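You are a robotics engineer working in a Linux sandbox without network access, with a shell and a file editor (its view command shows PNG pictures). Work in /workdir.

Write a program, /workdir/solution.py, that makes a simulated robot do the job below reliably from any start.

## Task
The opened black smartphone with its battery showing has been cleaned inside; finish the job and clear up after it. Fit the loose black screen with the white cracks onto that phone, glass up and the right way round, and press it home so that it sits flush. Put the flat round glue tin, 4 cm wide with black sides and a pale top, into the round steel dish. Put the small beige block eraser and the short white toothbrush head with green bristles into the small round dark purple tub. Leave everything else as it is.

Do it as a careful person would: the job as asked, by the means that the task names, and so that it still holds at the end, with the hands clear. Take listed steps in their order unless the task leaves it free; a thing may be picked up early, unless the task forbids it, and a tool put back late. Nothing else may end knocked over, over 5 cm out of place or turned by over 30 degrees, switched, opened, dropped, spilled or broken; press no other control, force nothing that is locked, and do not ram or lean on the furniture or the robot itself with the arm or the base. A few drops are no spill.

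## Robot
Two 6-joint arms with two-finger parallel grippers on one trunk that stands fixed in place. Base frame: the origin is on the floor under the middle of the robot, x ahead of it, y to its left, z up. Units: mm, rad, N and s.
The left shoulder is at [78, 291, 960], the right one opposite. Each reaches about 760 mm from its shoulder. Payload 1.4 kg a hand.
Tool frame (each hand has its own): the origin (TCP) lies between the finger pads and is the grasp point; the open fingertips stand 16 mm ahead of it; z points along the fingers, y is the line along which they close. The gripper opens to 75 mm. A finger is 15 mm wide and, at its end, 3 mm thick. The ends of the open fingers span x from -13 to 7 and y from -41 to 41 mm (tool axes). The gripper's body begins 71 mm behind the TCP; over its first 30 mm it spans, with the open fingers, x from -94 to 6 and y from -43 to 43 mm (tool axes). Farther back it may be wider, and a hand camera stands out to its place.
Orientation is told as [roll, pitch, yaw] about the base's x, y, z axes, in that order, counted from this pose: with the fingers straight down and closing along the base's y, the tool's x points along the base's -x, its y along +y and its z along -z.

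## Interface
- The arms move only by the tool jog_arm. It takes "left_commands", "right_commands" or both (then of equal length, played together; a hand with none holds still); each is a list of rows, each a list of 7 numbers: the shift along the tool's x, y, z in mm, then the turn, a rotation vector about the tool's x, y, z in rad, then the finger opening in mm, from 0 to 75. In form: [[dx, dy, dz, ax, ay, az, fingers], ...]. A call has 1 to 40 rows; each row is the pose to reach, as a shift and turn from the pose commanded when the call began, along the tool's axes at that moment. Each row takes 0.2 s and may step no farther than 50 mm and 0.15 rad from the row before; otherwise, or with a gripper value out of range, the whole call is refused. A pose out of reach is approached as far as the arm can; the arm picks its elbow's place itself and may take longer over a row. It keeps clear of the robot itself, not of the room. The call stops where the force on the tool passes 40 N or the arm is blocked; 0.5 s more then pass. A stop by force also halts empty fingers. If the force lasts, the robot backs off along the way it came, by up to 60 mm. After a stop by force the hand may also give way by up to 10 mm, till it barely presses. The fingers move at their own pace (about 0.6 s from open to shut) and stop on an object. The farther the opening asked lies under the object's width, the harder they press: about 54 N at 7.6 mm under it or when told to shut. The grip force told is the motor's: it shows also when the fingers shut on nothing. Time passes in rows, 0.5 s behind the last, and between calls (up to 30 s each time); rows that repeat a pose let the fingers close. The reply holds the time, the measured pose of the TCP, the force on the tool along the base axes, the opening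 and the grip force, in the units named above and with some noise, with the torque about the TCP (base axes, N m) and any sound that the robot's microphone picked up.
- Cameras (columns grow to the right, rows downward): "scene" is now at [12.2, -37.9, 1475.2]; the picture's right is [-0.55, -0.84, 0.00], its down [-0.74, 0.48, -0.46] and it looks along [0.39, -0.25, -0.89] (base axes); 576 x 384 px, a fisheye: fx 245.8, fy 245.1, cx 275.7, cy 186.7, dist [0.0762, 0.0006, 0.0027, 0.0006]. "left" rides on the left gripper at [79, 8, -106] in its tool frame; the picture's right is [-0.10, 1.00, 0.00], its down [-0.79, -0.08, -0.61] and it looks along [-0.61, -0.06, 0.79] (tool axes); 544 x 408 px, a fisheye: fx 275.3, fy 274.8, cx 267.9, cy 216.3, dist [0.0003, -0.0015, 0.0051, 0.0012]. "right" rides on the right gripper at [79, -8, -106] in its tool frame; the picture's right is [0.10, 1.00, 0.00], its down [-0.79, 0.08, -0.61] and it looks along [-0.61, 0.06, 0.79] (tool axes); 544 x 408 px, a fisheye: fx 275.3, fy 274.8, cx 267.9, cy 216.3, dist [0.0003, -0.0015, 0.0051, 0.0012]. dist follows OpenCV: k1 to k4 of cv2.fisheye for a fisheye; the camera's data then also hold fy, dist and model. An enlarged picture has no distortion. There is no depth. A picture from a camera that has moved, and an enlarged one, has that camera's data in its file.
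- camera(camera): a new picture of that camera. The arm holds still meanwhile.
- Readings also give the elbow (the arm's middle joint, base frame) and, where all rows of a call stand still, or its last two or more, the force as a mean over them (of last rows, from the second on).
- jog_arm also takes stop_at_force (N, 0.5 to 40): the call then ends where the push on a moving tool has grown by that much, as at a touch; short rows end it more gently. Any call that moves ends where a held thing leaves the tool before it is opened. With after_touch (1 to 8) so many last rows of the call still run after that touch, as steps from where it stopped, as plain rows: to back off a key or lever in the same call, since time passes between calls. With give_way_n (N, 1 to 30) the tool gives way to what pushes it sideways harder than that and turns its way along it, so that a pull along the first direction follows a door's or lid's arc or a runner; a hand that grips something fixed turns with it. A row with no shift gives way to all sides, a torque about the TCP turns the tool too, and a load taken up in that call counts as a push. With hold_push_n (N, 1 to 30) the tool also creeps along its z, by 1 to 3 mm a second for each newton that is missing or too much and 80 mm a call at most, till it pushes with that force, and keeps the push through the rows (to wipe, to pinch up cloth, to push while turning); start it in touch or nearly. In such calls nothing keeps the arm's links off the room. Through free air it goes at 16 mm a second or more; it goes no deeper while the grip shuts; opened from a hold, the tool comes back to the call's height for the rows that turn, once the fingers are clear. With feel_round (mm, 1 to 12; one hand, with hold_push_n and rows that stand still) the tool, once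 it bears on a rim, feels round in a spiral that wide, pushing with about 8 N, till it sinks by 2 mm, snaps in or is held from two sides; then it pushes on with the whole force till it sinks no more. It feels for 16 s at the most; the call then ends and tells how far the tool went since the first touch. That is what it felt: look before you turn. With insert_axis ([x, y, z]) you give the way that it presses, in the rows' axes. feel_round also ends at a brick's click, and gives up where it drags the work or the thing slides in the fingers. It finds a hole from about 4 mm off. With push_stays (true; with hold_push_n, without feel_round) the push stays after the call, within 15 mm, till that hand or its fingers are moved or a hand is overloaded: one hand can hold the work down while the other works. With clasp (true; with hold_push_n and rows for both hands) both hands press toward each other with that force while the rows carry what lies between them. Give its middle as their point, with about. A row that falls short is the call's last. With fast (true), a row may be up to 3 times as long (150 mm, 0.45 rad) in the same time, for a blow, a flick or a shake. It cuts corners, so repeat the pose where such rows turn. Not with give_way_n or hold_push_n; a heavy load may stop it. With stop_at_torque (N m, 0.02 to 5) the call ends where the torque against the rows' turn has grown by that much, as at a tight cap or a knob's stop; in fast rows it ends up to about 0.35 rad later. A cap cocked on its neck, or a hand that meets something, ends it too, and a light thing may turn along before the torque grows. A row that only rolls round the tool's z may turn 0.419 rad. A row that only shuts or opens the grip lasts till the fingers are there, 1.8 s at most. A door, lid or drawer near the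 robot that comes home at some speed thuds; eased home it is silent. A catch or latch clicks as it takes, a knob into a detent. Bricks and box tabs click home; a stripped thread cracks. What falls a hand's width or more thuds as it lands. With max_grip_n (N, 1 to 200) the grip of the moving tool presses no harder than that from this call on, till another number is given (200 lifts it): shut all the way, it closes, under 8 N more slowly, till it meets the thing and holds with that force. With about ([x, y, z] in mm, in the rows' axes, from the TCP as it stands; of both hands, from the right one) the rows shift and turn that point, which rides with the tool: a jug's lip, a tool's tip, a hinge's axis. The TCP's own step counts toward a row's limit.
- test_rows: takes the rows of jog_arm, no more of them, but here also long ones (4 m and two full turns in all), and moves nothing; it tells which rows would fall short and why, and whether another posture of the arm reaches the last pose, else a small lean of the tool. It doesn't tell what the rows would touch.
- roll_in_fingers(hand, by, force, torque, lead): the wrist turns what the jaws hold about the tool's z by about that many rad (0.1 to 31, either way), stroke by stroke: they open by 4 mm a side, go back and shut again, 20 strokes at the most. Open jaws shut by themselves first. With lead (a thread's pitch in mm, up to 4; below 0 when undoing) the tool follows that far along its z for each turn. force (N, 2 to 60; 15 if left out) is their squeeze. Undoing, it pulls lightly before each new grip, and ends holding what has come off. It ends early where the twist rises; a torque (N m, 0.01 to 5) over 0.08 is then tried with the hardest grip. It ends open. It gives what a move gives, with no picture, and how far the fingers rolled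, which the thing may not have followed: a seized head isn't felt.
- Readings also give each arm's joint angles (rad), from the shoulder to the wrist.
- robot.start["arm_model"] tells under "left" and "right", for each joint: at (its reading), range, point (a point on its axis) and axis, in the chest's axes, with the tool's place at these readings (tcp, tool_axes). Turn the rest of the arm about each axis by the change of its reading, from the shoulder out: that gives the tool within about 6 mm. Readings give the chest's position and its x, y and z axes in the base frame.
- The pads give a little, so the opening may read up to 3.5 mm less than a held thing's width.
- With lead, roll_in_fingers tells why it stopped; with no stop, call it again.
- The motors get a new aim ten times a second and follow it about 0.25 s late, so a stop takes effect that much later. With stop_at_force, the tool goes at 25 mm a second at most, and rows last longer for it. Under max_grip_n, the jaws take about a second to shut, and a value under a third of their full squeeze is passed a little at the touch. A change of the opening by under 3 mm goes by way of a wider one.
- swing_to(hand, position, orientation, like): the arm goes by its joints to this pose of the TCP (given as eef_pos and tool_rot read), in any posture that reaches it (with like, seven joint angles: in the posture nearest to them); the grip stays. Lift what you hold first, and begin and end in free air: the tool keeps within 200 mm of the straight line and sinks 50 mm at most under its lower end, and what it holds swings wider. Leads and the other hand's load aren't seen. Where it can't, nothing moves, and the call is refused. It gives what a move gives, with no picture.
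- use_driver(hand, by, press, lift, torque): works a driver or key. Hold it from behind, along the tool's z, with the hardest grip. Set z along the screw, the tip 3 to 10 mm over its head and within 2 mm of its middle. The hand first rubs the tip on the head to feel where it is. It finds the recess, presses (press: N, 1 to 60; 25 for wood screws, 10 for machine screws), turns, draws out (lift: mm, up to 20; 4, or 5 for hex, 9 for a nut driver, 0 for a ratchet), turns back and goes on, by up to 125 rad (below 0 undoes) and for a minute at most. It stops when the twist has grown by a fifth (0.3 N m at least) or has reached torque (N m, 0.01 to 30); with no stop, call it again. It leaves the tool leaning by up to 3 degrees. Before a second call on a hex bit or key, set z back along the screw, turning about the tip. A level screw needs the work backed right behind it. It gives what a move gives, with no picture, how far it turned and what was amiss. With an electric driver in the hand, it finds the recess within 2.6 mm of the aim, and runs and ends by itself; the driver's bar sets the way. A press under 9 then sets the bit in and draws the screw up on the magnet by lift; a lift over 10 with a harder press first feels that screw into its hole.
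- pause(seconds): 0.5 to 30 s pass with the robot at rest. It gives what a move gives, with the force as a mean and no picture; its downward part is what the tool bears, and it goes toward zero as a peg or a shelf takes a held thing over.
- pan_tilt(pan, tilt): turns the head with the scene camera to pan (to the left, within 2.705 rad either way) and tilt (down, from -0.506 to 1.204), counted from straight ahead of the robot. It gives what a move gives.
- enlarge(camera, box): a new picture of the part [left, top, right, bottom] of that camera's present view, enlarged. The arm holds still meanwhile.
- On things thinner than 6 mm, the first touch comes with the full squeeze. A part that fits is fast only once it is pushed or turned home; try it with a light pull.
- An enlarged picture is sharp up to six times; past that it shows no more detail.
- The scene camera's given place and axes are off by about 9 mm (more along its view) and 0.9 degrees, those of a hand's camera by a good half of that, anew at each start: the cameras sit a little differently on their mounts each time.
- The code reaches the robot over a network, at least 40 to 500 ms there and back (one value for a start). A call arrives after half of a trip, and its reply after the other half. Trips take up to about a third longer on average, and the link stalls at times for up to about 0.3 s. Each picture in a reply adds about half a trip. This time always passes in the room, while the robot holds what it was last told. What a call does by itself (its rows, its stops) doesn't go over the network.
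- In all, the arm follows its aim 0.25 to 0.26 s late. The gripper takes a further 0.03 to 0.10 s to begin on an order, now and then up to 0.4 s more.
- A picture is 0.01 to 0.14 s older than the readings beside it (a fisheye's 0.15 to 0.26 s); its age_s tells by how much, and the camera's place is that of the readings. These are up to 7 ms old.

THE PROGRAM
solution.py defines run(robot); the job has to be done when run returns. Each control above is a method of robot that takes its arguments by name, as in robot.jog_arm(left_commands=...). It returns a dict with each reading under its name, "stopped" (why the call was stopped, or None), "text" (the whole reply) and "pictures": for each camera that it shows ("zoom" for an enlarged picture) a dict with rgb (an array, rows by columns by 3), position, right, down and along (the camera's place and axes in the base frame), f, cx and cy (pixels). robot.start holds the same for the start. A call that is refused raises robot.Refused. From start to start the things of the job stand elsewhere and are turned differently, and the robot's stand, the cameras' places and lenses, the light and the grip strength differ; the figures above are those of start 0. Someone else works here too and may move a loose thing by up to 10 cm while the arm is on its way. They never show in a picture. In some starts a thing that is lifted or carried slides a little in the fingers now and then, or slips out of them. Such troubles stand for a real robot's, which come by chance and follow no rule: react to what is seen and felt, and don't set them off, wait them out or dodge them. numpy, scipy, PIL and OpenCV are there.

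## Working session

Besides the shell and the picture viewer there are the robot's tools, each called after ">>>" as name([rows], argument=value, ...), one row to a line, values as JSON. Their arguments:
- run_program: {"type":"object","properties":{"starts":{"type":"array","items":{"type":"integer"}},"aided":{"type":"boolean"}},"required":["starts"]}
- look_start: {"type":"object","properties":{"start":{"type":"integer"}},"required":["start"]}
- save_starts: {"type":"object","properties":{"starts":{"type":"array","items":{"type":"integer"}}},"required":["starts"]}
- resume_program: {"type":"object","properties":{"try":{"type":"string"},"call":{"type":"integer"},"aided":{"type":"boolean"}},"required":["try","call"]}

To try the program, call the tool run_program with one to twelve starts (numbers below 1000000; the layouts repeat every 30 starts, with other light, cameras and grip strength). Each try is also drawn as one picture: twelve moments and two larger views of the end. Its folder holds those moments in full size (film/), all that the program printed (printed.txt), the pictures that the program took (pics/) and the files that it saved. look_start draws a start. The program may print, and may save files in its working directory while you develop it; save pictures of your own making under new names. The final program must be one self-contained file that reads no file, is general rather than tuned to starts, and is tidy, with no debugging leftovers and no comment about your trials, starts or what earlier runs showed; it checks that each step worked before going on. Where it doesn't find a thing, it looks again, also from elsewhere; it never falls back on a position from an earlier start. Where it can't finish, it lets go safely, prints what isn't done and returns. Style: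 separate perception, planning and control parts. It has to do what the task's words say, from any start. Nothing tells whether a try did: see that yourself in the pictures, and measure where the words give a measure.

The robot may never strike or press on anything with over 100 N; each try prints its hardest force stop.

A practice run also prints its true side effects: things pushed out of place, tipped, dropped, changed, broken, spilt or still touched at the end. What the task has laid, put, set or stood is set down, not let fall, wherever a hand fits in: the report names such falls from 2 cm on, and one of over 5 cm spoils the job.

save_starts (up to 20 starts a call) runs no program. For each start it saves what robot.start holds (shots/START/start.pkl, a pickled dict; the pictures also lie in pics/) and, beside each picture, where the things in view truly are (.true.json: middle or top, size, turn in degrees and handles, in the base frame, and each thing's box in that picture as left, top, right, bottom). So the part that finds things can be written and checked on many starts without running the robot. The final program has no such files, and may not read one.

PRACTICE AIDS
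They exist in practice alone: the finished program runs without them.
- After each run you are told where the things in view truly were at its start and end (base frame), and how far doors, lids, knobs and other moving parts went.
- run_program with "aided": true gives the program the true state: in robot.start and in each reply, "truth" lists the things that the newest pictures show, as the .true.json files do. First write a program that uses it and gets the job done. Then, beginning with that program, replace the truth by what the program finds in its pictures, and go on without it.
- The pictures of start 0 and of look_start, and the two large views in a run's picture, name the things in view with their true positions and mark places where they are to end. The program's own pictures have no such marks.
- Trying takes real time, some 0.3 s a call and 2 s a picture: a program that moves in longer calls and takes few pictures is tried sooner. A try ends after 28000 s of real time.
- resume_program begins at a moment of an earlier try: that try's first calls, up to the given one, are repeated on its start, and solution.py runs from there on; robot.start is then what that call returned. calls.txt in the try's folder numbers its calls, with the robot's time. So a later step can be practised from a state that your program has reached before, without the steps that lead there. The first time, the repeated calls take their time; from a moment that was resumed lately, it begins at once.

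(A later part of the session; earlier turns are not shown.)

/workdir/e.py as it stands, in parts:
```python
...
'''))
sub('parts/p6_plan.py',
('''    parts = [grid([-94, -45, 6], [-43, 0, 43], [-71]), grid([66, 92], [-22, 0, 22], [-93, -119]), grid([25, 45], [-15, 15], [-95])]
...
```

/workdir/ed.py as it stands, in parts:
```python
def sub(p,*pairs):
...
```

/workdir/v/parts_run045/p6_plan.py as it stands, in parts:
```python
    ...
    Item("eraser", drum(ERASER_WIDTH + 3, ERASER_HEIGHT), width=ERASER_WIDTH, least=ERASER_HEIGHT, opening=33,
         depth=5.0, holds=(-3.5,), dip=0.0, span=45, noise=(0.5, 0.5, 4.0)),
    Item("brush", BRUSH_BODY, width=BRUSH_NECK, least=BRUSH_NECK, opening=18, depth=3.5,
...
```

```bash
cd /workdir; python3 - <<'E'
from ed import sub
sub('parts/p6_plan.py',("dip=0.0, span=45,","dip=0.0, span=30,"))
E
./mkfinal.sh; awk 'length>120' solution.py | wc -l; python3 -m pyflakes solution.py 2>&1 | head; grep -n "KEEP\|SAY\|TRACE\|dbg\|open(" solution.py | head; sed -n 1,460p solution.py
```

```text
1919 solution.py
0
python3.13: No module named pyflakes
"""Fits a cracked screen onto an opened phone, then puts a glue tin, an eraser and a brush head away.

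Perception maps the bench with the head's camera, and places the hands' cameras on that map.
Planning chooses an arm, a grip and a clear way for each thing.
Control moves the soft arms by sight, checks every step, and starts a step over where it went wrong.
Lengths are in mm, angles in rad, and poses are 4 x 4 matrices.
"""

import copy
import itertools
from dataclasses import dataclass

import cv2
import numpy as np
from scipy.ndimage import gaussian_filter1d, map_coordinates
from scipy.optimize import least_squares, linprog
from scipy.spatial.transform import Rotation


# ======================================================================
# Geometry
# ======================================================================

DOWN = np.diag([-1.0, 1.0, -1.0])


def pose(rotation=None, position=(0, 0, 0)):
    result = np.eye(4)
    if rotation is not None:
        result[:3, :3] = rotation
    result[:3, 3] = position
    return result


def inverse(frame):
    return pose(frame[:3, :3].T, -frame[:3, :3].T @ frame[:3, 3])


def turn(vector):
    return cv2.Rodrigues(np.asarray(vector, float))[0]


def turn_vector(rotation):
    return Rotation.from_matrix(rotation).as_rotvec()


def step(six):
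    """The pose made of a shift (first three numbers) and a rotation vector."""
    return pose(turn(six[3:]), six[:3])


def apply(frame, points):
    return np.asarray(points, float) @ frame[:3, :3].T + frame[:3, 3]


def level(x, y, z, yaw=0.0):
    return pose(turn([0, 0, yaw]), (x, y, z))


def raised(frame, height):
    return pose(frame[:3, :3], frame[:3, 3] + [0, 0, height])


def slid(frame, eye, z):
    """A pose moved along the line of sight from an eye to the height z."""
    return pose(frame[:3, :3], eye + (frame[:3, 3] - eye) * (z - eye[2]) / (frame[2, 3] - eye[2]))


def apart(a, b):
    """How far apart two poses are in the plan."""
    return float(np.linalg.norm(a[:2, 3] - b[:2, 3]))


def distance(a, b):
    """How far apart two poses are, in mm; a turn counts as the sweep of a long lever."""
    return max(np.linalg.norm(b[:3, 3] - a[:3, 3]), 250 * np.linalg.norm(turn_vector(b[:3, :3] @ a[:3, :3].T)))


def between(a, b, part):
    spin = turn_vector(b[:3, :3] @ a[:3, :3].T)
    return pose(turn(spin * part) @ a[:3, :3], a[:3, 3] + (b[:3, 3] - a[:3, 3]) * part)


def yaw_of(frame):
    return float(np.arctan2(frame[1, 0], frame[0, 0]))


def wrap(angle, period=2 * np.pi):
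    return (angle + period / 2) % period - period / 2


def pointing(yaw, tilt=0.0, lean=0.0):
    """Tool axes: fingers down, tilted forward about the closing line, leant sideways, then yawed."""
    return turn([0, 0, yaw]) @ turn([lean, 0, 0]) @ turn([0, -tilt, 0]) @ DOWN


# ======================================================================
# Perception: cameras
# ======================================================================

class View:
    """A picture with its lens and the camera's pose."""

    def __init__(self, picture):
        self.rgb = np.asarray(picture["rgb"], np.uint8)
        self.focal = np.array([picture["f"], picture.get("fy", picture["f"])], float)
        self.dist = picture.get("dist") if picture.get("model") == "fisheye" else None
        self.centre = np.array([picture["cx"], picture["cy"]], float) - (0 if self.dist is None else 0.5)
        axes = np.array([picture["right"], picture["down"], picture["along"]], float).T
        self.pose = pose(Rotation.from_matrix(axes).as_matrix(), picture["position"])
        self.usable = np.ones(self.rgb.shape[:2], np.uint8)

    def counted_from(self, frame):
        """The same view, with its pose told in the axes of another pose."""
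        view = copy.copy(self)
        view.pose = inverse(frame) @ self.pose
        return view

    def _bend(self, angle):
        return 1 + sum(k * angle ** (2 * i + 2) for i, k in enumerate(self.dist))

    def pixels(self, local):
        """Pixels of points given in the camera's own axes."""
        if self.dist is None:
            flat = local[..., :2] / np.maximum(local[..., 2:], 1e-3)
        else:
            radius = np.maximum(np.hypot(local[..., 0], local[..., 1]), 1e-9)
            angle = np.arctan2(radius, local[..., 2])
            flat = local[..., :2] * (angle * self._bend(angle) / radius)[..., None]
        return flat * self.focal + self.centre

    def project(self, points):
        return self.pixels(apply(inverse(self.pose), points))

    def rays(self, pixels):
        """Unit directions of pixels in the camera's own axes."""
        flat = (np.asarray(pixels, float) - self.centre) / self.focal
        radius = np.maximum(np.linalg.norm(flat, axis=-1, keepdims=True), 1e-9)
        if self.dist is None:
            angle = np.arctan(radius)
        else:
            angle = radius
            for _ in range(12):
                angle = radius / self._bend(angle)
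        return np.concatenate([flat / radius * np.sin(angle), np.cos(angle)], axis=-1)

    def on_plane(self, pixels, z):
        rays = self.rays(pixels) @ self.pose[:3, :3].T
        return self.pose[:3, 3] + rays * ((z - self.pose[2, 3]) / rays[..., 2])[..., None]

    def sees(self, pixels):
        height, width = self.usable.shape
        u, v = np.round(np.clip(pixels, -1, 1e4)).astype(int).T
        inside = (u > 0) & (u < width - 1) & (v > 0) & (v < height - 1)
        return inside & (self.usable[np.clip(v, 0, height - 1), np.clip(u, 0, width - 1)] > 0)

    def colours(self, pixels):
        where = [pixels[..., 1], pixels[..., 0]]
        return np.stack([map_coordinates(self.rgb[..., c], where, order=1, mode="nearest", output=float)
                         for c in range(3)], axis=-1)


class Plan:
    """The bench as seen from straight above: views laid out on the level plane at height z."""

    def __init__(self, views, centre, half, z, grain):
        self.z, self.grain = z, grain
        half = np.broadcast_to(half, 2)
        self.origin = np.asarray(centre[:2], float) - half
        columns, rows = np.round(2 * half / grain).astype(int)
        self.rgb, weights = np.zeros((rows, columns, 3), np.float32), np.zeros((rows, columns), np.float32)
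        strips = np.array_split(self.points, 1 + weights.size // 30000)
        for view in views:
            pixels = np.concatenate([view.project(strip).astype(np.float32) for strip in strips])
            inside = cv2.distanceTransform(np.pad(view.usable, 1), cv2.DIST_L2, 3)[1:-1, 1:-1]
            weight = cv2.remap(np.clip(inside - 2, 0, 25), pixels, None, cv2.INTER_LINEAR)
            spans = np.linalg.norm(np.diff(pixels, axis=1), axis=2)[weight[:, 1:] > 0]
            span = np.median(spans) if len(spans) else 0
            rgb = cv2.GaussianBlur(view.rgb, (0, 0), 0.4 * span) if span > 1.3 else view.rgb
            self.rgb += cv2.remap(rgb, pixels, None, cv2.INTER_LINEAR) * weight[..., None]
            weights += weight
        self.seen = weights > 0
        self.rgb /= np.maximum(weights, 1e-6)[..., None]

    @property
    def points(self):
        """The place of each cell."""
        rows, columns = np.indices(self.rgb.shape[:2], np.int16)
        return self.places(np.dstack([columns, rows]))

    def places(self, cells):
        flat = self.origin + np.asarray(cells, float) * self.grain
        return np.concatenate([flat, np.full(flat.shape[:-1] + (1,), self.z)], axis=-1)

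    def cells(self, points):
        return (np.asarray(points, float)[..., :2] - self.origin) / self.grain


# ======================================================================
# Perception: fitting known outlines to edges
# ======================================================================

class Outline:
    """Points along a thing's visible edges, with the way along and the way out at each."""

    def __init__(self, points, along, outward):
        self.points, self.along, self.outward = (np.asarray(a, float) for a in (points, along, outward))

    @classmethod
    def polyline(cls, corners, outward, spacing=1.5):
        points, along = [], []
        for a, b in zip(np.asarray(corners, float), np.asarray(corners, float)[1:]):
            count = max(1, int(np.linalg.norm(b - a) / spacing))
            points += [a + (b - a) * (i + 0.5) / count for i in range(count)]
            along += [(b - a) / np.linalg.norm(b - a)] * count
        return cls(points, along, [outward] * len(points))

    @classmethod
    def ellipse(cls, length, width, count=96):
        angle = np.linspace(0, 2 * np.pi, count, endpoint=False)
        c, s, zero = np.cos(angle), np.sin(angle), np.zeros(count)
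        return cls(np.c_[c * length / 2, s * width / 2, zero], np.c_[-s, c, zero], np.c_[c, s, zero])

    @classmethod
    def rectangle(cls, length, width, corner):
        """A rectangle with rounded corners."""
        a, b = length / 2, width / 2
        arcs = cls.ellipse(2 * corner, 2 * corner, 64)
        arcs.points += np.sign(arcs.outward + 1e-9) * [a - corner, b - corner, 0]
        parts = [arcs]
        for sign in (1, -1):
            parts.append(cls.polyline([(corner - a, sign * b, 0), (a - corner, sign * b, 0)], (0, sign, 0), 2.0))
            parts.append(cls.polyline([(sign * a, corner - b, 0), (sign * a, b - corner, 0)], (sign, 0, 0), 1.0))
        return cls.joined(parts)

    @classmethod
    def joined(cls, parts):
        return cls(*(np.vstack([getattr(p, name) for p in parts]) for name in ("points", "along", "outward")))

    def where(self, keep):
        return Outline(self.points[keep], self.along[keep], self.outward[keep])


@dataclass
class Edges:
    """What a view shows near each point of an outline."""

    pixels: np.ndarray
    normals: np.ndarray
    scale: np.ndarray     # pixels to a mm, along the normal
    noise: np.ndarray     # in pixels
    seen: np.ndarray
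    found: np.ndarray


def find_edges(view, outline, frame, reach, outside):
    """Seeks the edge within reach mm of an outline at a pose; outside rates colours higher beyond the thing."""
    spot = view.project(apply(frame, outline.points))
    along = view.project(apply(frame, outline.points + 0.2 * outline.along)) - spot
    along /= np.linalg.norm(along, axis=1, keepdims=True) + 1e-9
    normal = along[:, ::-1] * [1, -1]
    scale = 5 * np.sum(normal * (view.project(apply(frame, outline.points + 0.2 * outline.outward)) - spot), axis=1)
    normal *= np.where(scale < 0, -1, 1)[:, None]
    away = np.linalg.norm(apply(frame, outline.points) - view.pose[:3, 3], axis=1).mean()
    reach = max(2.0, reach * view.focal[0] / away)
    offsets = np.arange(-reach - 3, reach + 3.01, 0.5)
    lines = spot[:, None] + offsets[:, None] * normal[:, None]
    colours = np.mean([view.colours(lines + side * along[:, None]) for side in (-1.2, 0, 1.2)], axis=0)
    slope = gaussian_filter1d(outside(colours), 2.0, axis=1, order=1)
    nearness = np.where(np.abs(offsets) <= reach, 1 - 0.5 * (offsets / reach) ** 2, 0)
    best = np.clip(np.argmax(slope * nearness, axis=1), 1, len(offsets) - 2)
    rows = np.arange(len(best))
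    before, peak, after = slope[rows, best - 1], slope[rows, best], slope[rows, best + 1]
    shift = np.clip(0.5 * (before - after) / np.minimum(before - 2 * peak + after, -1e-6), -1, 1)
    edge = spot + (offsets[best] + 0.5 * shift)[:, None] * normal
    seen = view.sees(spot) & view.sees(edge)
    return Edges(edge, normal, np.abs(scale), np.full(len(edge), max(0.4, 0.1 * reach)), seen, seen & (peak > 1.5))


def robust_fit(misses, change, spread):
    """Refines the numbers that make misses, counted in their own errors, small; wild ones hardly count."""
    for _ in range(4):
        weight = 1 / (3 * (1 + (misses(change) / 2) ** 2))
        change = least_squares(lambda x: np.r_[misses(x) * weight, x / spread], change, x_scale=spread, max_nfev=3).x
    return change


def fit_outline(sightings, frame, spread, reaches, outside):
    """Moves a thing's pose till its outline lies on the edges in (view, outline) pairs.

    spread says how far the pose may be off, as a shift and turn in the thing's own axes;
    reaches are the search widths in mm. Returns the pose and the share of the outline found.
    """
    change, share = np.zeros(6), 0.0
    for reach in reaches:
        edges = [find_edges(view, outline, frame @ step(change), reach, outside) for view, outline in sightings]
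        noise = np.concatenate([edge.noise[edge.found] for edge in edges])
        if len(noise) < 12:
            return frame, 0.0

        def misses(six):
            spots = [view.project(apply(frame @ step(six), outline.points)) for view, outline in sightings]
            return np.concatenate([np.sum((spot - edge.pixels) * edge.normals, axis=1)[edge.found]
                                   for spot, edge in zip(spots, edges)])

        change = robust_fit(lambda six: misses(six) / noise, change, np.asarray(spread, float))
        share = float(np.sum(np.abs(misses(change)) < 1.2) / sum(edge.seen.sum() for edge in edges))
    return frame @ step(change), share


def brightness(colours):
    return colours.mean(axis=-1)


def cyanness(colours):
    return (colours[..., 1] + colours[..., 2]) / 2 - colours[..., 0]


# ======================================================================
# Perception: where a hand truly is
# ======================================================================

MAT = 763.0
CLUTTER = MAT + 4.0

# Silhouette of a finger in the tool's axes: (x, z) along the back edge of its
# pad, and (thickness, z) along the outer edge of its front.
FINGER_BACK = [(-4.8, 16), (-12.7, 8), (-22.5, -5), (-32.0, -20), (-42.0, -35)]
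FINGER_SIDE = [(2.9, 14), (7.6, -12.9), (12.5, -25), (20.8, -45)]
FINGER_FRONT, FINGER_END, FINGER_BEVEL = 7.0, 16.0, 0.45


def finger_outline(opening):
    parts = []
    for side in (1, -1):
        pad = side * (opening / 2 + FINGER_BEVEL)
        back = [(FINGER_FRONT - 2, pad, FINGER_END)] + [(x, pad, z) for x, z in FINGER_BACK]
        outer = [(FINGER_FRONT, side * (opening / 2 + y), z) for y, z in FINGER_SIDE]
        end = [(FINGER_FRONT - 1.05, side * (opening / 2 + y), FINGER_END) for y in (0.3, 2.2)]
        parts += [Outline.polyline(back, (0, -side, 0)), Outline.polyline(outer, (0, side, 0)),
                  Outline.polyline(end, (0, 0, 1), 0.3)]
    return Outline.joined(parts)


def blank(view, points, margin=4):
    """Marks the hull of points, given in the camera's axes, as not showing the bench."""
    edges = np.vstack([np.linspace(a, b, 6) for a in points for b in points])
    if view.dist is None:
        edges = edges[edges[:, 2] > 8]
    hull = cv2.convexHull(np.clip(view.pixels(edges), -5000, 5000).astype(np.int32))
    cv2.fillConvexPoly(view.usable, hull, 0)
    cv2.polylines(view.usable, [hull], True, 0, max(1, int(margin * view.focal[0] / 140)))


def blank_gripper(view, mount, opening):
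    """Blanks the fingers and the gripper's body in a hand camera's view; mount is the camera in the tool."""
    solids = [[(x, y, z) for x in (-94, 6) for y in (-75, 75) for z in (-68, -90)]]
    for side in (1, -1):
        sections = [[(x, side * (opening / 2 + y), z) for x in (FINGER_FRONT, back) for y in (0, thickness)]
                    for z, back, thickness in ((16, -13, 3), (-13, -28, 8), (-70, -84, 32))]
        solids += [low + high for low, high in zip(sections, sections[1:])]
    for solid in solids:
        blank(view, apply(inverse(mount), solid))
    if view.dist is not None:
        height, width = view.usable.shape
        u, v = np.meshgrid(np.arange(width), np.arange(height))
        view.usable[np.hypot(u - view.centre[0], v - view.centre[1]) > view.focal[0]] = 0


def flattened(plan):
    """A plan's colours with slow changes of light taken out."""
    seen = plan.seen.astype(np.float32)
    root = np.sqrt(plan.rgb + 4) * seen[..., None]
    blur = 6 / plan.grain
    mean = cv2.GaussianBlur(root, (0, 0), blur) / (cv2.GaussianBlur(seen, (0, 0), blur) + 1e-4)[..., None]
    return cv2.GaussianBlur((root - mean) * seen[..., None], (0, 0), 0.7)


class BenchMap:
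    """The head camera's plan of the bench, against which hand cameras find their true pose."""

    GRAIN = 0.7

    def __init__(self, views, centre, half):
        self.eye = views[0].pose[:3, 3]
        self.plan = Plan(views, centre, half, CLUTTER, self.GRAIN)
        self.detail = flattened(self.plan)

    def _matches(self, view, reach, patch, count):
        """Pairs of a pixel in the view and the place on the map that looks the same."""
        ahead = view.pose[:3, 3] + 0.4 * (view.pose[2, 3] - MAT) * view.pose[:3, 2]
        local = Plan([view], ahead, min(260, 130 + 0.6 * (view.pose[2, 3] - MAT)), CLUTTER, self.GRAIN)
        detail = flattened(local)
        half, reach = int(patch / self.GRAIN), int(reach / self.GRAIN) + 1
        clear = cv2.erode(local.seen.astype(np.uint8), np.ones((2 * half + 3,) * 2, np.uint8), borderValue=0)
        corners = cv2.goodFeaturesToTrack(detail.sum(axis=2), count, 0.002, 0.8 * half, mask=clear, blockSize=half)
        pixels, places = [], []
        for u, v in np.zeros((0, 2), int) if corners is None else corners.reshape(-1, 2).astype(int):
            place = local.places((u, v))
            a, b = np.round(self.plan.cells(place)).astype(int)
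            left, top = max(a - half - reach, 0), max(b - half - reach, 0)
            window = self.detail[top:max(b + half + reach + 1, 0), left:max(a + half + reach + 1, 0)]
            if min(window.shape[:2]) < 2 * half + 4:
                continue
            template = detail[v - half:v + half + 1, u - half:u + half + 1]
            score = cv2.matchTemplate(window, template, cv2.TM_CCOEFF_NORMED)
            j, i = np.unravel_index(np.argmax(score), score.shape)
            if score[j, i] < 0.55 or not (0 < i < score.shape[1] - 1 and 0 < j < score.shape[0] - 1):
                continue
            near = score[j - 1:j + 2, i - 1:i + 2]
            slope = np.array([near[1, 2] - near[1, 0], near[2, 1] - near[0, 1]]) / 2
            twist = (near[2, 2] - near[2, 0] - near[0, 2] + near[0, 0]) / 4
            bend = np.array([[near[1, 2] - 2 * near[1, 1] + near[1, 0], twist],
                             [twist, near[2, 1] - 2 * near[1, 1] + near[0, 1]]])
            if np.linalg.eigvalsh(bend)[1] > -0.004:
                continue
            cell = np.array([left + i + half, top + j + half]) - np.clip(np.linalg.solve(bend, slope), -1, 1)
            pixels.append(view.project(place))
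            places.append(self.plan.places(cell))
        return np.array(pixels).reshape(-1, 2), np.array(places).reshape(-1, 3)

    def _misses(self, camera, rays, places):
        """How far matches miss across their line of parallax, and the height that explains the rest."""
        rays = rays @ camera[:3, :3].T
        slopes = rays[:, :2] / rays[:, 2:]
        miss = camera[:2, 3] + slopes * (CLUTTER - camera[2, 3]) - places[:, :2]
        parallax = (places[:, :2] - self.eye[:2]) / (CLUTTER - self.eye[2]) - slopes
        size = np.linalg.norm(parallax, axis=1) + 1e-6
        across = (miss[:, 0] * parallax[:, 1] - miss[:, 1] * parallax[:, 0]) / size
        return across, np.sum(miss * parallax, axis=1) / size, size

    def locate(self, view, rough):
        """The true pose of a hand's view, or None where too few matches agree; rough allows for large errors."""
        view, start = copy.copy(view), view.pose
        spread = np.array([20, 20, 10, 0.06, 0.06, 0.06] if rough else [4, 4, 3, 0.015, 0.015, 0.015])
        for reach, patch, noise in ((70 if rough else 18, 16, 2.0), (9, 10, 0.7), (6, 7, 0.3)):
            pixels, places = self._matches(view, reach, patch, 120 if reach > 10 else 300)
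            if reach > 10 and len(pixels) >= 8:
                seen = view.on_plane(pixels, CLUTTER)[:, :2].copy()
                keep = cv2.estimateAffine2D(seen, places[:, :2].copy(), ransacReprojThreshold=5.0)[1].ravel() > 0
                pixels, places = pixels[keep], places[keep]
            if len(pixels) < 8:
                return None
            rays = view.rays(pixels)

            def scaled(change):
                across, along, size = self._misses(start @ step(change), rays, places)
                return np.r_[across / noise, along / np.hypot(noise, 2.5 * size), change / spread]

            guess = inverse(start) @ view.pose
            fit = least_squares(scaled, np.r_[guess[:3, 3], turn_vector(guess[:3, :3])], x_scale=spread, loss="soft_l1")
            fit = least_squares(scaled, fit.x, x_scale=spread, loss="cauchy")
            view.pose = start @ step(fit.x)
        agreeing = np.sum(np.abs(fit.fun[:-6]).reshape(2, -1).max(axis=0) < 2)
        return view.pose if agreeing >= 60 else None


# ======================================================================
# Perception: finding the things of the job
# ======================================================================
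```

```bash
cd /workdir; sed -n '/^# Planning/,/^# Control: the job/p' solution.py | head -420
```

```text
# Planning: the arm's reach
# ======================================================================

def damped_step(jacobian, miss, damping):
    return np.linalg.solve(jacobian.T @ jacobian + damping * np.eye(6), jacobian.T @ miss)


class Arm:
    """Kinematics of one arm, from the model that the robot gives at the start."""

    SHOULDER, ELBOW = 1, 2

    def __init__(self, start, side):
        model = start["arm_model"][side]
        self.used = [i for i, (low, high) in enumerate(model["range"]) if high > low]
        chest = pose(Rotation.from_matrix(np.array(start["chest axes"]).T).as_matrix(), start["chest position"])
        self.at = np.array(model["at"])[self.used]
        self.limits = np.array(model["range"])[self.used]
        self.points = apply(chest, np.array(model["point"])[self.used])
        axes = np.array(model["axis"])[self.used] @ chest[:3, :3].T
        self.axes = axes / np.linalg.norm(axes, axis=1, keepdims=True)
        self.tool = chest @ pose(Rotation.from_matrix(np.array(model["tool_axes"]).T).as_matrix(), model["tcp"])

    def adjusted(self, offsets, frame):
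        """The arm with joints that read off by offsets, in a shifted frame; its elbow never stretches out."""
        arm = copy.copy(self)
        arm.at, arm.tool = self.at - offsets, frame @ self.tool
        arm.points, arm.axes = apply(frame, self.points), self.axes @ frame[:3, :3].T
        arm.limits = self.limits.copy()
        arm.limits[self.ELBOW, 0] = 0.42
        return arm

    def _chain(self, joints):
        rotation, shift, axes, points = np.eye(3), np.zeros(3), [], []
        for axis, point, angle in zip(self.axes, self.points, joints - self.at):
            axes.append(rotation @ axis)
            points.append(rotation @ point + shift)
            rotation = rotation @ turn(axis * angle)
            shift = points[-1] - rotation @ point
        return pose(rotation, shift) @ self.tool, np.array(axes), np.array(points)

    def forward(self, joints):
        return self._chain(joints)[0]

    def jacobian(self, joints, lever):
        """The tool's pose, and how it shifts and turns (times lever) with each joint."""
        frame, axes, points = self._chain(joints)
        return frame, np.vstack([np.cross(axes, frame[:3, 3] - points).T, lever * axes.T])

    def solve(self, goal, seed=None, lever=200):
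        """Joint angles for a tool pose, and how far they fall short of it in mm; a turn counts times lever."""
        if seed is None:
            away = goal[:3, 3] - self.points[0]
            seed = [np.arctan2(away[1], away[0]) * self.axes[0, 2], 0.7, 1.3, 1.0, np.pi / 2, 0.0]
        joints, short = np.array(seed, float), np.inf
        for _ in range(40):
            frame, jacobian = self.jacobian(joints, lever)
            miss = np.r_[goal[:3, 3] - frame[:3, 3], lever * turn_vector(goal[:3, :3] @ frame[:3, :3].T)]
            short, before = np.linalg.norm(miss), short
            if short < 0.005 or abs(before - short) < 1e-3 * short:
                break
            change = damped_step(jacobian, miss, 16)
            stuck = np.where(change < 0, joints <= self.limits[:, 0], joints >= self.limits[:, 1])
            if stuck.any():
                change = damped_step(jacobian * ~stuck, miss, 16)
            joints = np.clip(joints + change * 0.4 / max(np.abs(change).max(), 0.4), *self.limits.T)
        return joints, short

    def margins(self, goal):
        """How far each joint stays from its ends at a pose, in rad; below 0 if the pose is out of reach."""
        joints, short = self.solve(goal)
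        return np.minimum(joints - self.limits[:, 0], self.limits[:, 1] - joints) if short < 0.5 else np.full(6, -1.0)


class Calibration:
    """Learns from sightings of the tool how an arm's readings and the map are off."""

    MIDDLE = pose(None, (500, 0, MAT))
    SPREAD = np.array([0.012, 0.012, 0.006, 0.06, 0.04, 0.05, 18, 12, 8, 0.008, 0.015, 0.008])
    NOISE = np.array([1.3, 1.3, 1.0, 0.005, 0.005, 0.005])

    def __init__(self, nominal):
        self.nominal, self.fixes, self.errors = nominal, [], np.zeros(12)
        self.arm = self._arm(self.errors)

    def _arm(self, errors):
        return self.nominal.adjusted(errors[:6], self.MIDDLE @ step(errors[6:]) @ inverse(self.MIDDLE))

    def _misses(self, errors):
        arm, misses = self._arm(errors), [errors / self.SPREAD]
        for joints, tool in self.fixes:
            frame = arm.forward(joints)
            misses.append(np.r_[tool[:3, 3] - frame[:3, 3], turn_vector(tool[:3, :3] @ frame[:3, :3].T)] / self.NOISE)
        return np.concatenate(misses)

    def add(self, joints, tool):
        self.fixes.append((joints, tool))
        self.errors = least_squares(self._misses, self.errors, x_scale=self.SPREAD, loss="soft_l1", f_scale=2.5).x
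        self.arm = self._arm(self.errors)


# ======================================================================
# Planning: grips, releases and ways that keep clear of things
# ======================================================================

TOE, CAMERA = np.array([6.0, 0.0, 16.0]), np.array([79.0, 0.0, -106.0])


def grid(xs, ys, zs):
    return np.stack(np.meshgrid(xs, ys, zs), axis=-1).reshape(-1, 3)


def gripper_points(opening, margin=0.0):
    """Points on the fingers, with a margin at their backs, and on the gripper's body and camera, in the tool's axes."""
    depths = np.array([16, 13, 10, 6, 2, -3, -8, -13, -19, -26, -35, -45])
    back = np.interp(-depths, [-z for _, z in FINGER_BACK], [x for x, _ in FINGER_BACK]) - margin
    thick = np.interp(-depths, [-z for _, z in FINGER_SIDE], [y for y, _ in FINGER_SIDE])
    parts = [grid([-94, -45, 6], [-43, 0, 43], [-71]), grid([66, 92], [-22, 0, 22], [-93, -119]),
             grid([25, 45], [-15, 15], [-95])]
    for side, x, y in itertools.product((1, -1), (FINGER_FRONT, (back + FINGER_FRONT) / 2, back), (0, thick)):
        parts.append(np.stack(np.broadcast_arrays(x, side * (opening / 2 + y), depths), axis=1))
    return np.vstack(parts)


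class Obstacles:
    """What stands on the bench, as upright solids: a distance in the plan and a height for each."""

    def __init__(self, survey, without):
        self.solids = {}
        for name, frame in survey.things.items():
            if name != without:
                self.put(name, frame)
        self.tones = survey.tones
        clutter = self.tones.bench < 0.5
        if without in survey.things:
            clutter &= self._shape(without, survey.things[without])(self.tones.points) > 4
        clutter = cv2.morphologyEx(clutter.astype(np.uint8), cv2.MORPH_OPEN, np.ones((3, 3)))
        self.free = cv2.distanceTransform(1 - clutter, cv2.DIST_L2, 3) * self.tones.grain

    def put(self, name, frame):
        top = {"phone": 2, "screen": 1, "brush": 10, "eraser": 6, "dish": 4}.get(name, 1)
        self.solids[name] = self._shape(name, frame), frame[2, 3] + top

    @staticmethod
    def _shape(name, frame):
        def outside(points):
            x, y, _ = np.moveaxis(apply(inverse(frame), points), -1, 0)
            if name in ("phone", "screen"):
                return box_distance(x, y, *PHONE_SIZE)
            if name == "brush":
                return np.minimum(box_distance(x, y, BRUSH_LENGTH, BRUSH_NECK), box_distance(x - 18, y, 30, 14))
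            middle, half = {"tin": (0, TIN_WIDTH / 2), "eraser": (0, 15), "tub": (TUB_RADIUS, 3),
                            "dish": (DISH_RADIUS - 5, 6)}[name]
            return np.abs(np.hypot(x, y) - middle) - half
        return outside

    @staticmethod
    def _gap(beside, above):
        return np.hypot(np.maximum(beside, 0), np.maximum(above, 0)) + np.minimum(np.maximum(beside, above), 0)

    def clearance(self, points):
        """The least distance of points from the known things; the last axis but one lists the points."""
        gaps = [self._gap(shape(points), points[..., 2] - top).min(axis=-1) for shape, top in self.solids.values()]
        return np.min(gaps, axis=0) if gaps else np.full(points.shape[:-2], 50.0)

    def clutter_clearance(self, points):
        """The least distance of points from the small things that lie about, taken to be low."""
        u, v = self.tones.cells(points).T
        beside = map_coordinates(self.free, [v, u], order=1, mode="nearest")
        return float(self._gap(beside, points[:, 2] - MAT - 6).min())

    def lift(self, points):
        """How far points have to be raised to pass over everything; the soft arm may hang low, more so far out."""
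        lowest = points[:, 2] - 8 - 0.025 * np.hypot(points[:, 0], points[:, 1])
        needs = [np.max((top - lowest)[shape(points) < 14], initial=0) for shape, top in self.solids.values()]
        return max([MAT - lowest.min(), 0] + needs)

    def way(self, start, goal, points):
        """Poses that carry points, given in the tool's axes, low over the bench from start to goal.

        The arm cuts corners, so each climb ends two steps ahead of what it has to clear.
        """
        count = int(distance(start, goal) / 12) + 2
        climb = max(goal[2, 3] - start[2, 3], 0)
        frames = [between(start, raised(goal, -climb), part) for part in np.linspace(0, 1, count)]
        needs = np.array([self.lift(apply(frame, points)) for frame in frames])
        needs[-1] = max(needs[-1], climb)
        steps = np.maximum(np.abs(np.subtract.outer(np.arange(count), np.arange(count))) - 2, 0)
        return [raised(frame, lift) for frame, lift in zip(frames, np.max(needs - 8 * steps, axis=1))]


@dataclass
class Item:
    """A small thing to put away. Its places count from the pose that its finder gives."""

    name: str
    body: np.ndarray      # points on its surface
    width: float          # across the grip
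    least: float          # across the narrowest grip that holds it
    opening: float        # of the fingers on their way down
    depth: float          # of the fingertips below its pose
    holds: tuple          # where along its x it may be gripped
    dip: float            # how far its far end is lowered to go into the holder
    span: float           # how far from its expected place a hand's camera seeks it
    noise: tuple          # the finder's error along it, across it and in height

    @property
    def holder(self):
        return HOLDERS[self.name]


def drum(width, height):
    return np.vstack([Outline.ellipse(width, width, 16).points - [0, 0, z] for z in (0, height)])


BRUSH_BODY = np.vstack([grid(np.linspace(-31, 3, 8), [-3.5, 3.5], [-3.5, 3.5]), grid([7, 19, 31], [-6, 6], [-3.5, 9])])
ITEMS = [
    Item("tin", drum(TIN_WIDTH, TIN_HEIGHT), width=TIN_WIDTH, least=TIN_WIDTH, opening=55, depth=8.5,
         holds=(0,), dip=0.0, span=55, noise=(0.8, 0.8, 0.4)),
    Item("eraser", drum(ERASER_WIDTH + 3, ERASER_HEIGHT), width=ERASER_WIDTH, least=ERASER_HEIGHT, opening=33,
         depth=5.0, holds=(-3.5,), dip=0.0, span=30, noise=(0.5, 0.5, 4.0)),
    Item("brush", BRUSH_BODY, width=BRUSH_NECK, least=BRUSH_NECK, opening=18, depth=3.5,
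         holds=(-2, -7), dip=0.62, span=55, noise=(2.5, 0.5, 4.0)),
]
HOLDER_DEPTHS = {"dish": DISH_RIM - DISH_FLOOR, "tub": TUB_RIM - TUB_FLOOR}
SPARE_OPENING = 9.0


@dataclass
class Transfer:
    """How one arm takes an item and sets it into its holder; the poses count from those things' places."""

    side: str
    place: np.ndarray
    deeper: float
    hold: float
    grip_yaw: float
    grip_tilt: float
    release: np.ndarray
    merit: float


def grip_pose(item, frame, hold, yaw, tilt):
    """The tool's pose for a grip; yaw counts from the item's own, and the tool leans with a slanted item."""
    _, aside, up = turn([0, 0, -yaw_of(frame) - yaw]) @ frame[:3, 2]
    rotation = pointing(yaw_of(frame) + yaw, tilt, np.arctan2(-aside, up))
    overhang = (item.opening - item.width) / 2 + 3
    return raised(pose(rotation, apply(frame, [hold, 0, -item.depth]) - rotation @ TOE), overhang * abs(aside))


def look_height(tilt):
    """How far above a grip the hand hovers so that its camera looks down steeply enough."""
    ahead, _, height = pointing(0, tilt) @ (CAMERA - TOE)
    return max(26.0, 0.72 * abs(ahead) - height)


def outward(arm, frame):
    """The heading from an arm's shoulder to a pose."""
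    away = frame[:3, 3] - arm.points[0]
    return float(np.arctan2(away[1], away[0]))


def reach_merit(arm, goal):
    """Rates a pose and the way up from it by the joints' margins; a nearly straight arm moves unsteadily."""
    margins = np.minimum(arm.margins(goal), arm.margins(raised(goal, 60)) + 0.05)
    if margins.min() < 0.07:
        return -np.inf
    return min(margins.min(), 0.25) / 0.25 - (max(0.36 - margins[Arm.ELBOW], 0) / 0.16) ** 2


def best_grip(arm, item, frame, tilt, obstacles):
    """(merit, hold, yaw) of the best grip at a tilt."""
    ahead = outward(arm, frame) - yaw_of(frame)
    yaws = (0, np.pi) if item.dip else ahead + np.linspace(-1.2, 1.2, 13)
    fingers, options = gripper_points(item.opening, 8.0), []
    for hold, yaw in itertools.product(item.holds, yaws):
        goal = grip_pose(item, frame, hold, yaw, tilt)
        points = apply(goal, fingers)
        clear = obstacles.clearance(points)
        camera = apply(raised(goal, look_height(tilt)), CAMERA)
        sight_lines = np.linspace(camera, apply(frame, item.body[item.body[:, 2] >= 0]), 14)[:-2]
        merit = (min(clear, 12) / 6 + min(obstacles.clutter_clearance(points), 5) / 5 - 0.6 * abs(wrap(yaw - ahead))
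                 - 0.8 * (1 - np.cos(yaw + yaw_of(frame))) - 4 * abs(goal[2, 1])
                 + min(obstacles.clearance(sight_lines.reshape(-1, 3)), 10) / 3)
        options.append((merit - (max(6 - clear, 0) / 2.5) ** 2 if clear > -3 else -np.inf, hold, yaw))
    reachable = [(merit + reach_merit(arm, grip_pose(item, frame, hold, yaw, tilt)), hold, yaw)
                 for merit, hold, yaw in sorted(options, reverse=True)[:6] if merit > -np.inf]
    return max(reachable, default=(-np.inf, 0, 0))


def best_release(arm, item, in_tool, holder, obstacles):
    """(merit, tool pose) of the best way to set down an item that has the pose in_tool in the tool's axes."""
    held, tilt = apply(in_tool, item.body), np.arctan2(-in_tool[0, 2], -in_tool[2, 2])
    points = np.vstack([gripper_points(item.width + SPARE_OPENING), held])
    span = 22 if item.holder == "dish" else 12
    changes = (0, 0.12) if item.dip else (0, 0.15, -0.15, 0.3, -0.3, 0.45)
    best = (-np.inf, None)
    for turned, change in itertools.product((0, -0.4, 0.4), changes):
        yaw = outward(arm, holder) + turned
        rotation = pointing(yaw, tilt - item.dip + change)
        floor = holder[2, 3] - HOLDER_DEPTHS[item.holder] - (held @ rotation.T)[:, 2].min()
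        offsets = grid(np.linspace(-span, span, 13), [0], [1.0, 4.0, 8.0, 12.0])
        middle = rotation @ (held.max(axis=0) + held.min(axis=0)) / 2
        places = np.r_[(holder[:3, 3] - middle)[:2], floor] + offsets @ turn([0, 0, yaw]).T
        clear = obstacles.clearance(places[:, None] + points @ rotation.T)
        wanted = -15 if item.holder == "dish" else 0
        merits = np.minimum(clear, 6) / 2 - offsets[:, 2] / 6 - np.abs(offsets[:, 0] - wanted) / 40
        choice = np.argmax(merits)
        merit = merits[choice] - 5 * change ** 2 - abs(turned) - 4 * max(item.dip - tilt - 0.15, 0)
        if clear[choice] > 0.5 and merit + 1 > best[0]:
            goal = pose(rotation, places[choice])
            best = max(best, (merit + reach_merit(arm, goal), goal), key=lambda option: option[0])
    return best


def plan_transfer(arms, item, survey, obstacles, failed):
    """The best way to put an item away with either arm, or None.

    Ways like those that failed at the same place count less, and the fingers go deeper after them.
    """
    frame, holder = survey.things[item.name], survey.things[item.holder]
    failed = [plan for plan in failed if apart(plan.place, frame) < 10]
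    deeper, plans = min(len(failed), 2), []
    for (side, arm), tilt in itertools.product(arms.items(), (0.2, 0.35, 0.5, 0.6, 0.7, 0.78)):
        merit, hold, yaw = best_grip(arm, item, frame, tilt, obstacles)
        if merit > -np.inf:
            in_tool = inverse(grip_pose(item, frame, hold, yaw, tilt)) @ frame
            more, release = best_release(arm, item, in_tool, holder, obstacles)
            if more > -np.inf:
                merit += more - tilt - sum(plan.side == side and abs(plan.grip_tilt - tilt) < 0.05 for plan in failed)
                plans.append(Transfer(side, frame, deeper, hold, yaw, tilt, inverse(holder) @ release, merit))
    return max(plans, key=lambda plan: plan.merit, default=None)


def over(frame, height, along=0.0, tilt=0.0):
    """The tool's pose with its fingertips at a height over a phone or screen, closing across it."""
    rotation = pointing(0, tilt)
    return frame @ pose(rotation, np.array([along, 0, height]) - rotation @ [6 * np.sign(tilt), 0, 16])


def plan_fitting(arms, screen, phone):
    """(side, end, tilt) for taking the screen to the phone; end turns their poses to the gripper's heading."""
    plans = []
    for tilt in (0.0, 0.2, 0.4):
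        for (side, arm), yaw in itertools.product(arms.items(), (0, np.pi)):
            end = level(0, 0, 0, yaw)
            merit = min(reach_merit(arm, over(frame @ end, 0, tilt=tilt)) for frame in (screen, phone))
            if merit > -np.inf:
                ease = min(arm.margins(over(phone @ end, 0, tilt=tilt)).min(), 1)
                plans.append((merit + 0.1 * ease - 3 * tilt, (side, end, tilt)))
    return max(plans, key=lambda plan: plan[0], default=(0, None))[1]


def resting(screen, phone):
    """The pose in which the screen lies at its place in the plan: on the mat, on the phone, or leaning on it."""
    flat = laid_flat(screen, 0)
    points = grid(np.linspace(-75, 75, 51), np.linspace(-33, 33, 34), [0])
    on_phone = box_distance(*apply(inverse(phone) @ flat, points).T[:2], *PHONE_SIZE) < 0
    floor = np.where(on_phone, PHONE_TOP + 2, SCREEN_TOP)
    ahead, aside, height = linprog([0, 0, 1], -(points + [0, 0, 1]), -floor, bounds=(None, None)).x
    return flat @ pose(turn([aside, -ahead, 0]), (0, 0, height))


def lookouts(arm):
    """Poses high over the bench from which a hand's camera sees much of it."""
    side = np.sign(arm.points[0, 1])
    places = [pose(None, (x, side * y, MAT + 170)) for x, y in ((400, 140), (340, 40), (430, 250))]
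    return [pose(pointing(0.6 * outward(arm, place)), place[:3, 3]) for place in places]


# ======================================================================
# Control: one hand
# ======================================================================

OPEN = 75.0


class Halted(Exception):
    """A step ended early, because something was in the way, had moved or was lost."""


# Pictures that make no sense can also end a step, by way of the fits.
TROUBLE = (Halted, ValueError, cv2.error)


class Hand:
    """Moves one hand in the map's frame, making up for its joints' friction and its readings' errors."""

    SLACK = np.array([3.0, 12.0, 2.0, 1.0, 3.0, 5.0]) / 1000
    PARKED = np.array([0.0, -0.35, 1.40, 1.35, np.pi / 2, 0.0])

    def __init__(self, robot, side):
        self.robot, self.side = robot, side
        self.nominal = Arm(robot.start, side)
        self.calibration = Calibration(self.nominal)
        self.reply = robot.start
        self.opening = OPEN
        self.snaps = 0
        self.command, self.aim_known = self.joints(), True
        self.sag = np.zeros(6)
        self.shift, self.twist = np.zeros(3), np.eye(3)
        self.mount = inverse(self.reading()) @ View(robot.start["pictures"][side]).pose

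    @property
    def arm(self):
        return self.calibration.arm

    def reading(self):
        rotation = Rotation.from_euler("xyz", self.reply[self.side + "_tool_rot"]).as_matrix() @ DOWN
        return pose(rotation, self.reply[self.side + "_eef_pos"])

    def joints(self):
        rounded = np.array(self.reply[self.side + "_joint angles"])[self.nominal.used]
        return self.nominal.solve(self.reading(), rounded)[0]

    def width(self):
        return self.reply[self.side + "_width"]

    def pose(self):
        """Where the tool is: the calibrated arm's pose, plus what the last sighting nearby added to that."""
```

```bash
cd /workdir; cat parts/p7_hand.py | grep -v '#dbg *$'; python3 - <<'E'
import ast,collections,re
src=open('/workdir/solution.py').read()
t=ast.parse(src)
names=collections.Counter(re.findall(r'[A-Za-z_]\w*',src))
for n in ast.walk(t):
    if isinstance(n,(ast.FunctionDef,ast.ClassDef)) and names[n.name]<2: print('unused',n.name)
    if isinstance(n,ast.Name) and isinstance(n.ctx,ast.Store) and names[n.id]<2: print('unused var',n.id)
    if isinstance(n,ast.Attribute) and isinstance(n.ctx,ast.Store) and names[n.attr]<2: print('unused attr',n.attr)
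    if isinstance(n,ast.alias) and names[(n.asname or n.name).split('.')[0]]<2: print('unused import',n.name)
E
```

```text
# ======================================================================
# Control: one hand
# ======================================================================

OPEN = 75.0


class Halted(Exception):
    """A step ended early, because something was in the way, had moved or was lost."""


# Pictures that make no sense can also end a step, by way of the fits.
TROUBLE = (Halted, ValueError, cv2.error)


class Hand:
    """Moves one hand in the map's frame, making up for its joints' friction and its readings' errors."""

    SLACK = np.array([3.0, 12.0, 2.0, 1.0, 3.0, 5.0]) / 1000
    PARKED = np.array([0.0, -0.35, 1.40, 1.35, np.pi / 2, 0.0])

    def __init__(self, robot, side):
        self.robot, self.side = robot, side
        self.nominal = Arm(robot.start, side)
        self.calibration = Calibration(self.nominal)
        self.reply = robot.start
        self.opening = OPEN
        self.snaps = 0
        self.command, self.aim_known = self.joints(), True
        self.sag = np.zeros(6)
        self.shift, self.twist = np.zeros(3), np.eye(3)
        self.mount = inverse(self.reading()) @ View(robot.start["pictures"][side]).pose

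    @property
    def arm(self):
        return self.calibration.arm

    def reading(self):
        rotation = Rotation.from_euler("xyz", self.reply[self.side + "_tool_rot"]).as_matrix() @ DOWN
        return pose(rotation, self.reply[self.side + "_eef_pos"])

    def joints(self):
        rounded = np.array(self.reply[self.side + "_joint angles"])[self.nominal.used]
        return self.nominal.solve(self.reading(), rounded)[0]

    def width(self):
        return self.reply[self.side + "_width"]

    def pose(self):
        """Where the tool is: the calibrated arm's pose, plus what the last sighting nearby added to that."""
        modelled = self.arm.forward(self.joints())
        return pose(self.twist @ modelled[:3, :3], modelled[:3, 3] + self.shift)

    def as_modelled(self, goal):
        return pose(self.twist.T @ goal[:3, :3], goal[:3, 3] - self.shift)

    def is_at(self, tool):
        """Takes note of where the tool has been seen to be."""
        self.calibration.add(self.joints(), tool)
        modelled = self.arm.forward(self.joints())
        self.shift, self.twist = tool[:3, 3] - modelled[:3, 3], tool[:3, :3] @ modelled[:3, :3].T

    def leave_place(self):
        """Drops the part of the correction that holds only near the last sighting."""
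        self.shift, self.twist = np.zeros(3), np.eye(3)

    def _call(self, control, **arguments):
        try:
            reply = control(**arguments)
        except self.robot.Refused as refusal:
            raise Halted(f"the robot refused: {refusal}") from refusal
        self.snaps += any("heard" in line and "snap" in line for line in reply["text"].splitlines())
        return reply

    def _play(self, commands, **options):
        """Sends joint commands as rows, one for each."""
        for first in range(0, len(commands), 40):
            part = commands[first:first + 40]
            origin = inverse(self.nominal.forward(self.command))
            frames = [origin @ self.nominal.forward(joints) for joints in part]
            rows = [[*map(float, f[:3, 3]), *map(float, turn_vector(f[:3, :3])), float(self.opening)] for f in frames]
            self.reply = self._call(self.robot.jog_arm, **{self.side + "_commands": rows}, **options)
            self.command = part[-1]
            if self.reply["stopped"]:
                self.command, self.aim_known = self.joints() + self.sag, False
                raise Halted(str(self.reply["stopped"]))

    def _follow(self, path, learn=0.3, rest=3):
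        """Runs along joint angles, leading each joint by its slack in the way that it turns, and comes to rest."""
        start = self.joints()
        way, commands = np.zeros(6), []
        for before, joints in zip([start] + path, path):
            way = np.clip(way + (joints - before) / 0.003, -1, 1)
            commands.append(np.clip(joints + self.sag + way * self.SLACK, *self.nominal.limits.T))
        self._play(self._in_rows(commands) + commands[-1:] * rest)
        self.sag += learn * np.clip(path[-1] - self.joints(), -0.01, 0.01)

    def _in_rows(self, commands):
        """Fills in commands so that no row steps too far."""
        rows = []
        for before, after in zip([self.command] + commands, commands):
            gap = inverse(self.nominal.forward(before)) @ self.nominal.forward(after)
            count = 1 + int(max(np.linalg.norm(gap[:3, 3]) / 42, np.linalg.norm(turn_vector(gap[:3, :3])) / 0.125,
                                np.abs(after - before).max() / 0.1))
            rows += [before + (after - before) * (i + 1) / count for i in range(count)]
        return rows

    @staticmethod
    def _eased(count):
        return (1 - np.cos(np.pi * np.arange(1, count + 1) / count)) / 2

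    def move(self, *goals, pace=25.0, learn=0.3, strict=True):
        """Goes straight from pose to pose, at about pace mm a row; unless strict, the tool may lean to get there."""
        frames = [self.as_modelled(goal) for goal in (self.pose(), *goals)]
        marks = np.cumsum([0] + [distance(a, b) + 1e-6 for a, b in zip(frames, frames[1:])])
        path, joints = [], self.joints()
        for mark in marks[-1] * self._eased(int(marks[-1] / pace) + 2):
            leg = min(np.searchsorted(marks, mark), len(goals)) - 1
            part = (mark - marks[leg]) / (marks[leg + 1] - marks[leg])
            joints, short = self.arm.solve(between(frames[leg], frames[leg + 1], part), joints, 200 if strict else 20)
            if strict and short > 15:
                raise Halted("out of reach")
            path.append(joints)
        self._follow(path, learn)

    def rise(self, height, pace=8.0):
        self.move(raised(self.pose(), height), pace=pace, learn=0, strict=False)

    def miss(self, goal):
        """How far the tool is from a pose, as a shift and turn in the goal's axes."""
        gap = inverse(goal) @ self.pose()
        return np.r_[gap[:3, 3], turn_vector(gap[:3, :3])]

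    def nudge(self, goal, learn=0.2, rows=1):
        """One small step towards a pose; the shoulder, which moves in jerks, is left still where that will do."""
        joints, goal = self.joints(), self.as_modelled(goal)
        frame, jacobian = self.arm.jacobian(joints, 60)
        miss = np.r_[goal[:3, 3] - frame[:3, 3], 60 * turn_vector(goal[:3, :3] @ frame[:3, :3].T)]
        change = damped_step(jacobian, miss, 1)
        if abs(change[Arm.SHOULDER]) < 0.008:
            jacobian[:, Arm.SHOULDER] = 0
            change = damped_step(jacobian, miss, 100)
        self._follow([joints + change * (i + 1) / rows for i in range(rows)], learn, rest=2)

    def settle(self, goal, within=1.0, pace=25.0, tries=8):
        """Goes to a pose and corrects till the readings agree with it, within so many mm along each axis."""
        free_sag = self.sag.copy()
        if np.linalg.norm(self.miss(goal) * [1, 1, 1, 150, 150, 150]) > 7:
            self.move(goal, pace=pace)
        for tried in range(tries):
            miss = np.abs(self.miss(goal))
            if np.all(miss[:3] < within) and np.all(miss[3:] < np.mean(within) / 60):
                return
            if tried > 1 and np.linalg.norm(miss[:3]) > 7:
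                self.sag = free_sag
                raise Halted("something is in the way")
            self.nudge(goal)

    def swing(self, *postures):
        """Goes by the joints through postures, in free air."""
        path, start = [], self.joints()
        for posture in postures:
            count = int(np.abs(posture - start).max() / 0.06) + 2
            path += [start + (posture - start) * part for part in self._eased(count)]
            start = posture
        self._follow(path)

    def fingers(self, opening, force=None, rows=3):
        self.opening = opening
        self._play([self.command] * rows, **({} if force is None else {"max_grip_n": force}))

    def holding(self):
        """Whether the fingers have stopped on something."""
        return self.width() > self.opening + 2.5

    def still_holding(self):
        """The same, once the fingers have had time to close on what may be left between them."""
        self.fingers(self.opening, rows=5)
        return self.holding()

    def let_go(self):
        self.fingers(min(self.width() + SPARE_OPENING, OPEN), rows=4)

    def park(self):
        """Draws the hand up and back to its shoulder, then turns the arm straight ahead."""
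        self.swing(np.r_[self.joints()[0], self.PARKED[1:]], self.PARKED)
        self.leave_place()
        if not self.aim_known:
            goal = self.nominal.forward(self.PARKED)
            self.reply = self._call(self.robot.swing_to, hand=self.side, position=goal[:3, 3].tolist(),
                                    orientation=Rotation.from_matrix(goal[:3, :3] @ DOWN).as_euler("xyz").tolist())
            self.command, self.aim_known, self.sag = self.PARKED, True, np.zeros(6)

    def withdraw(self):
        """Lets go, rises straight out of the work and parks; where the way is blocked, it rises higher first."""
        for clear in (85, 130, 180):
            try:
                if self.holding():
                    self.let_go()
                height = MAT + clear - self.pose()[2, 3]
                if height > 0:
                    self.rise(height, pace=12)
                return self.park()
            except Halted as reason:
                print("The way back is blocked:", reason)

    def reach_out(self, goal):
        """Leaves the parked posture for a pose above the bench."""
        joints = self.arm.solve(goal)[0]
        self.swing(np.r_[joints[0], self.PARKED[1:]], joints)

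    def picture(self, held=()):
        """A picture without the gripper and the thing whose points, in the tool's axes, are given."""
        return self._placed(self._call(self.robot.camera, camera=self.side)["pictures"][self.side], held)

    def located_picture(self, bench_map):
        """A picture from which the hand also learns where it truly is."""
        view = self.picture()
        camera = bench_map.locate(view, rough=not self.calibration.fixes)
        if camera is not None:
            self.is_at(camera @ inverse(self.mount))
            view.pose = camera
        return view

    def enlarged(self, wide, points):
        """An enlarged picture of the part of a wide view that shows some points."""
        reply = self._call(self.robot.enlarge, camera=self.side, box=box_round(wide, points, 12))
        view = self._placed(reply["pictures"]["zoom"], ())
        view.pose = wide.pose
        return view

    def _placed(self, picture, held):
        view = View(picture)
        view.pose = self.pose() @ self.mount
        blank_gripper(view, self.mount, self.width())
        if len(held):
            blank(view, apply(inverse(self.mount), held), 1)
        return view

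    def get_ready(self):
        """Draws back from wherever it starts, parks, and finds its camera's place."""
        drawn_back = self.pose()
        drawn_back[0, 3] = min(drawn_back[0, 3], 200)
        try:
            self.move(drawn_back, strict=False)
        except Halted as reason:
            print("Could not draw back:", reason)
        self.withdraw()
        self.find_mount()

    def find_mount(self):
        """Finds where the camera sits on the hand from the outline of its fingers."""
        sightings = []
        for opening in (36.0, OPEN):
            self.fingers(opening, rows=4)
            view = View(self._call(self.robot.enlarge, camera=self.side, box=[150, 130, 390, 370])["pictures"]["zoom"])
            view.pose = self.mount
            sightings.append((view, finger_outline(opening)))
        tool, share = fit_outline(sightings, np.eye(4), [5, 5, 5, 0.007, 0.007, 0.007], (14, 8, 4, 2, 1), brightness)
        if share > 0.5:
            self.mount = inverse(tool) @ self.mount


def box_round(wide, points, margin):
    """The square part of a view that shows some points."""
    pixels = wide.project(points)
    height, width = wide.usable.shape
    half = min(np.ptp(pixels, axis=0).max() / 2 + margin, height / 2)
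    u, v = np.clip((pixels.min(axis=0) + pixels.max(axis=0)) / 2, half, [width - half, height - half])
    return [int(u - half), int(v - half), int(u + half), int(v + half)]
```

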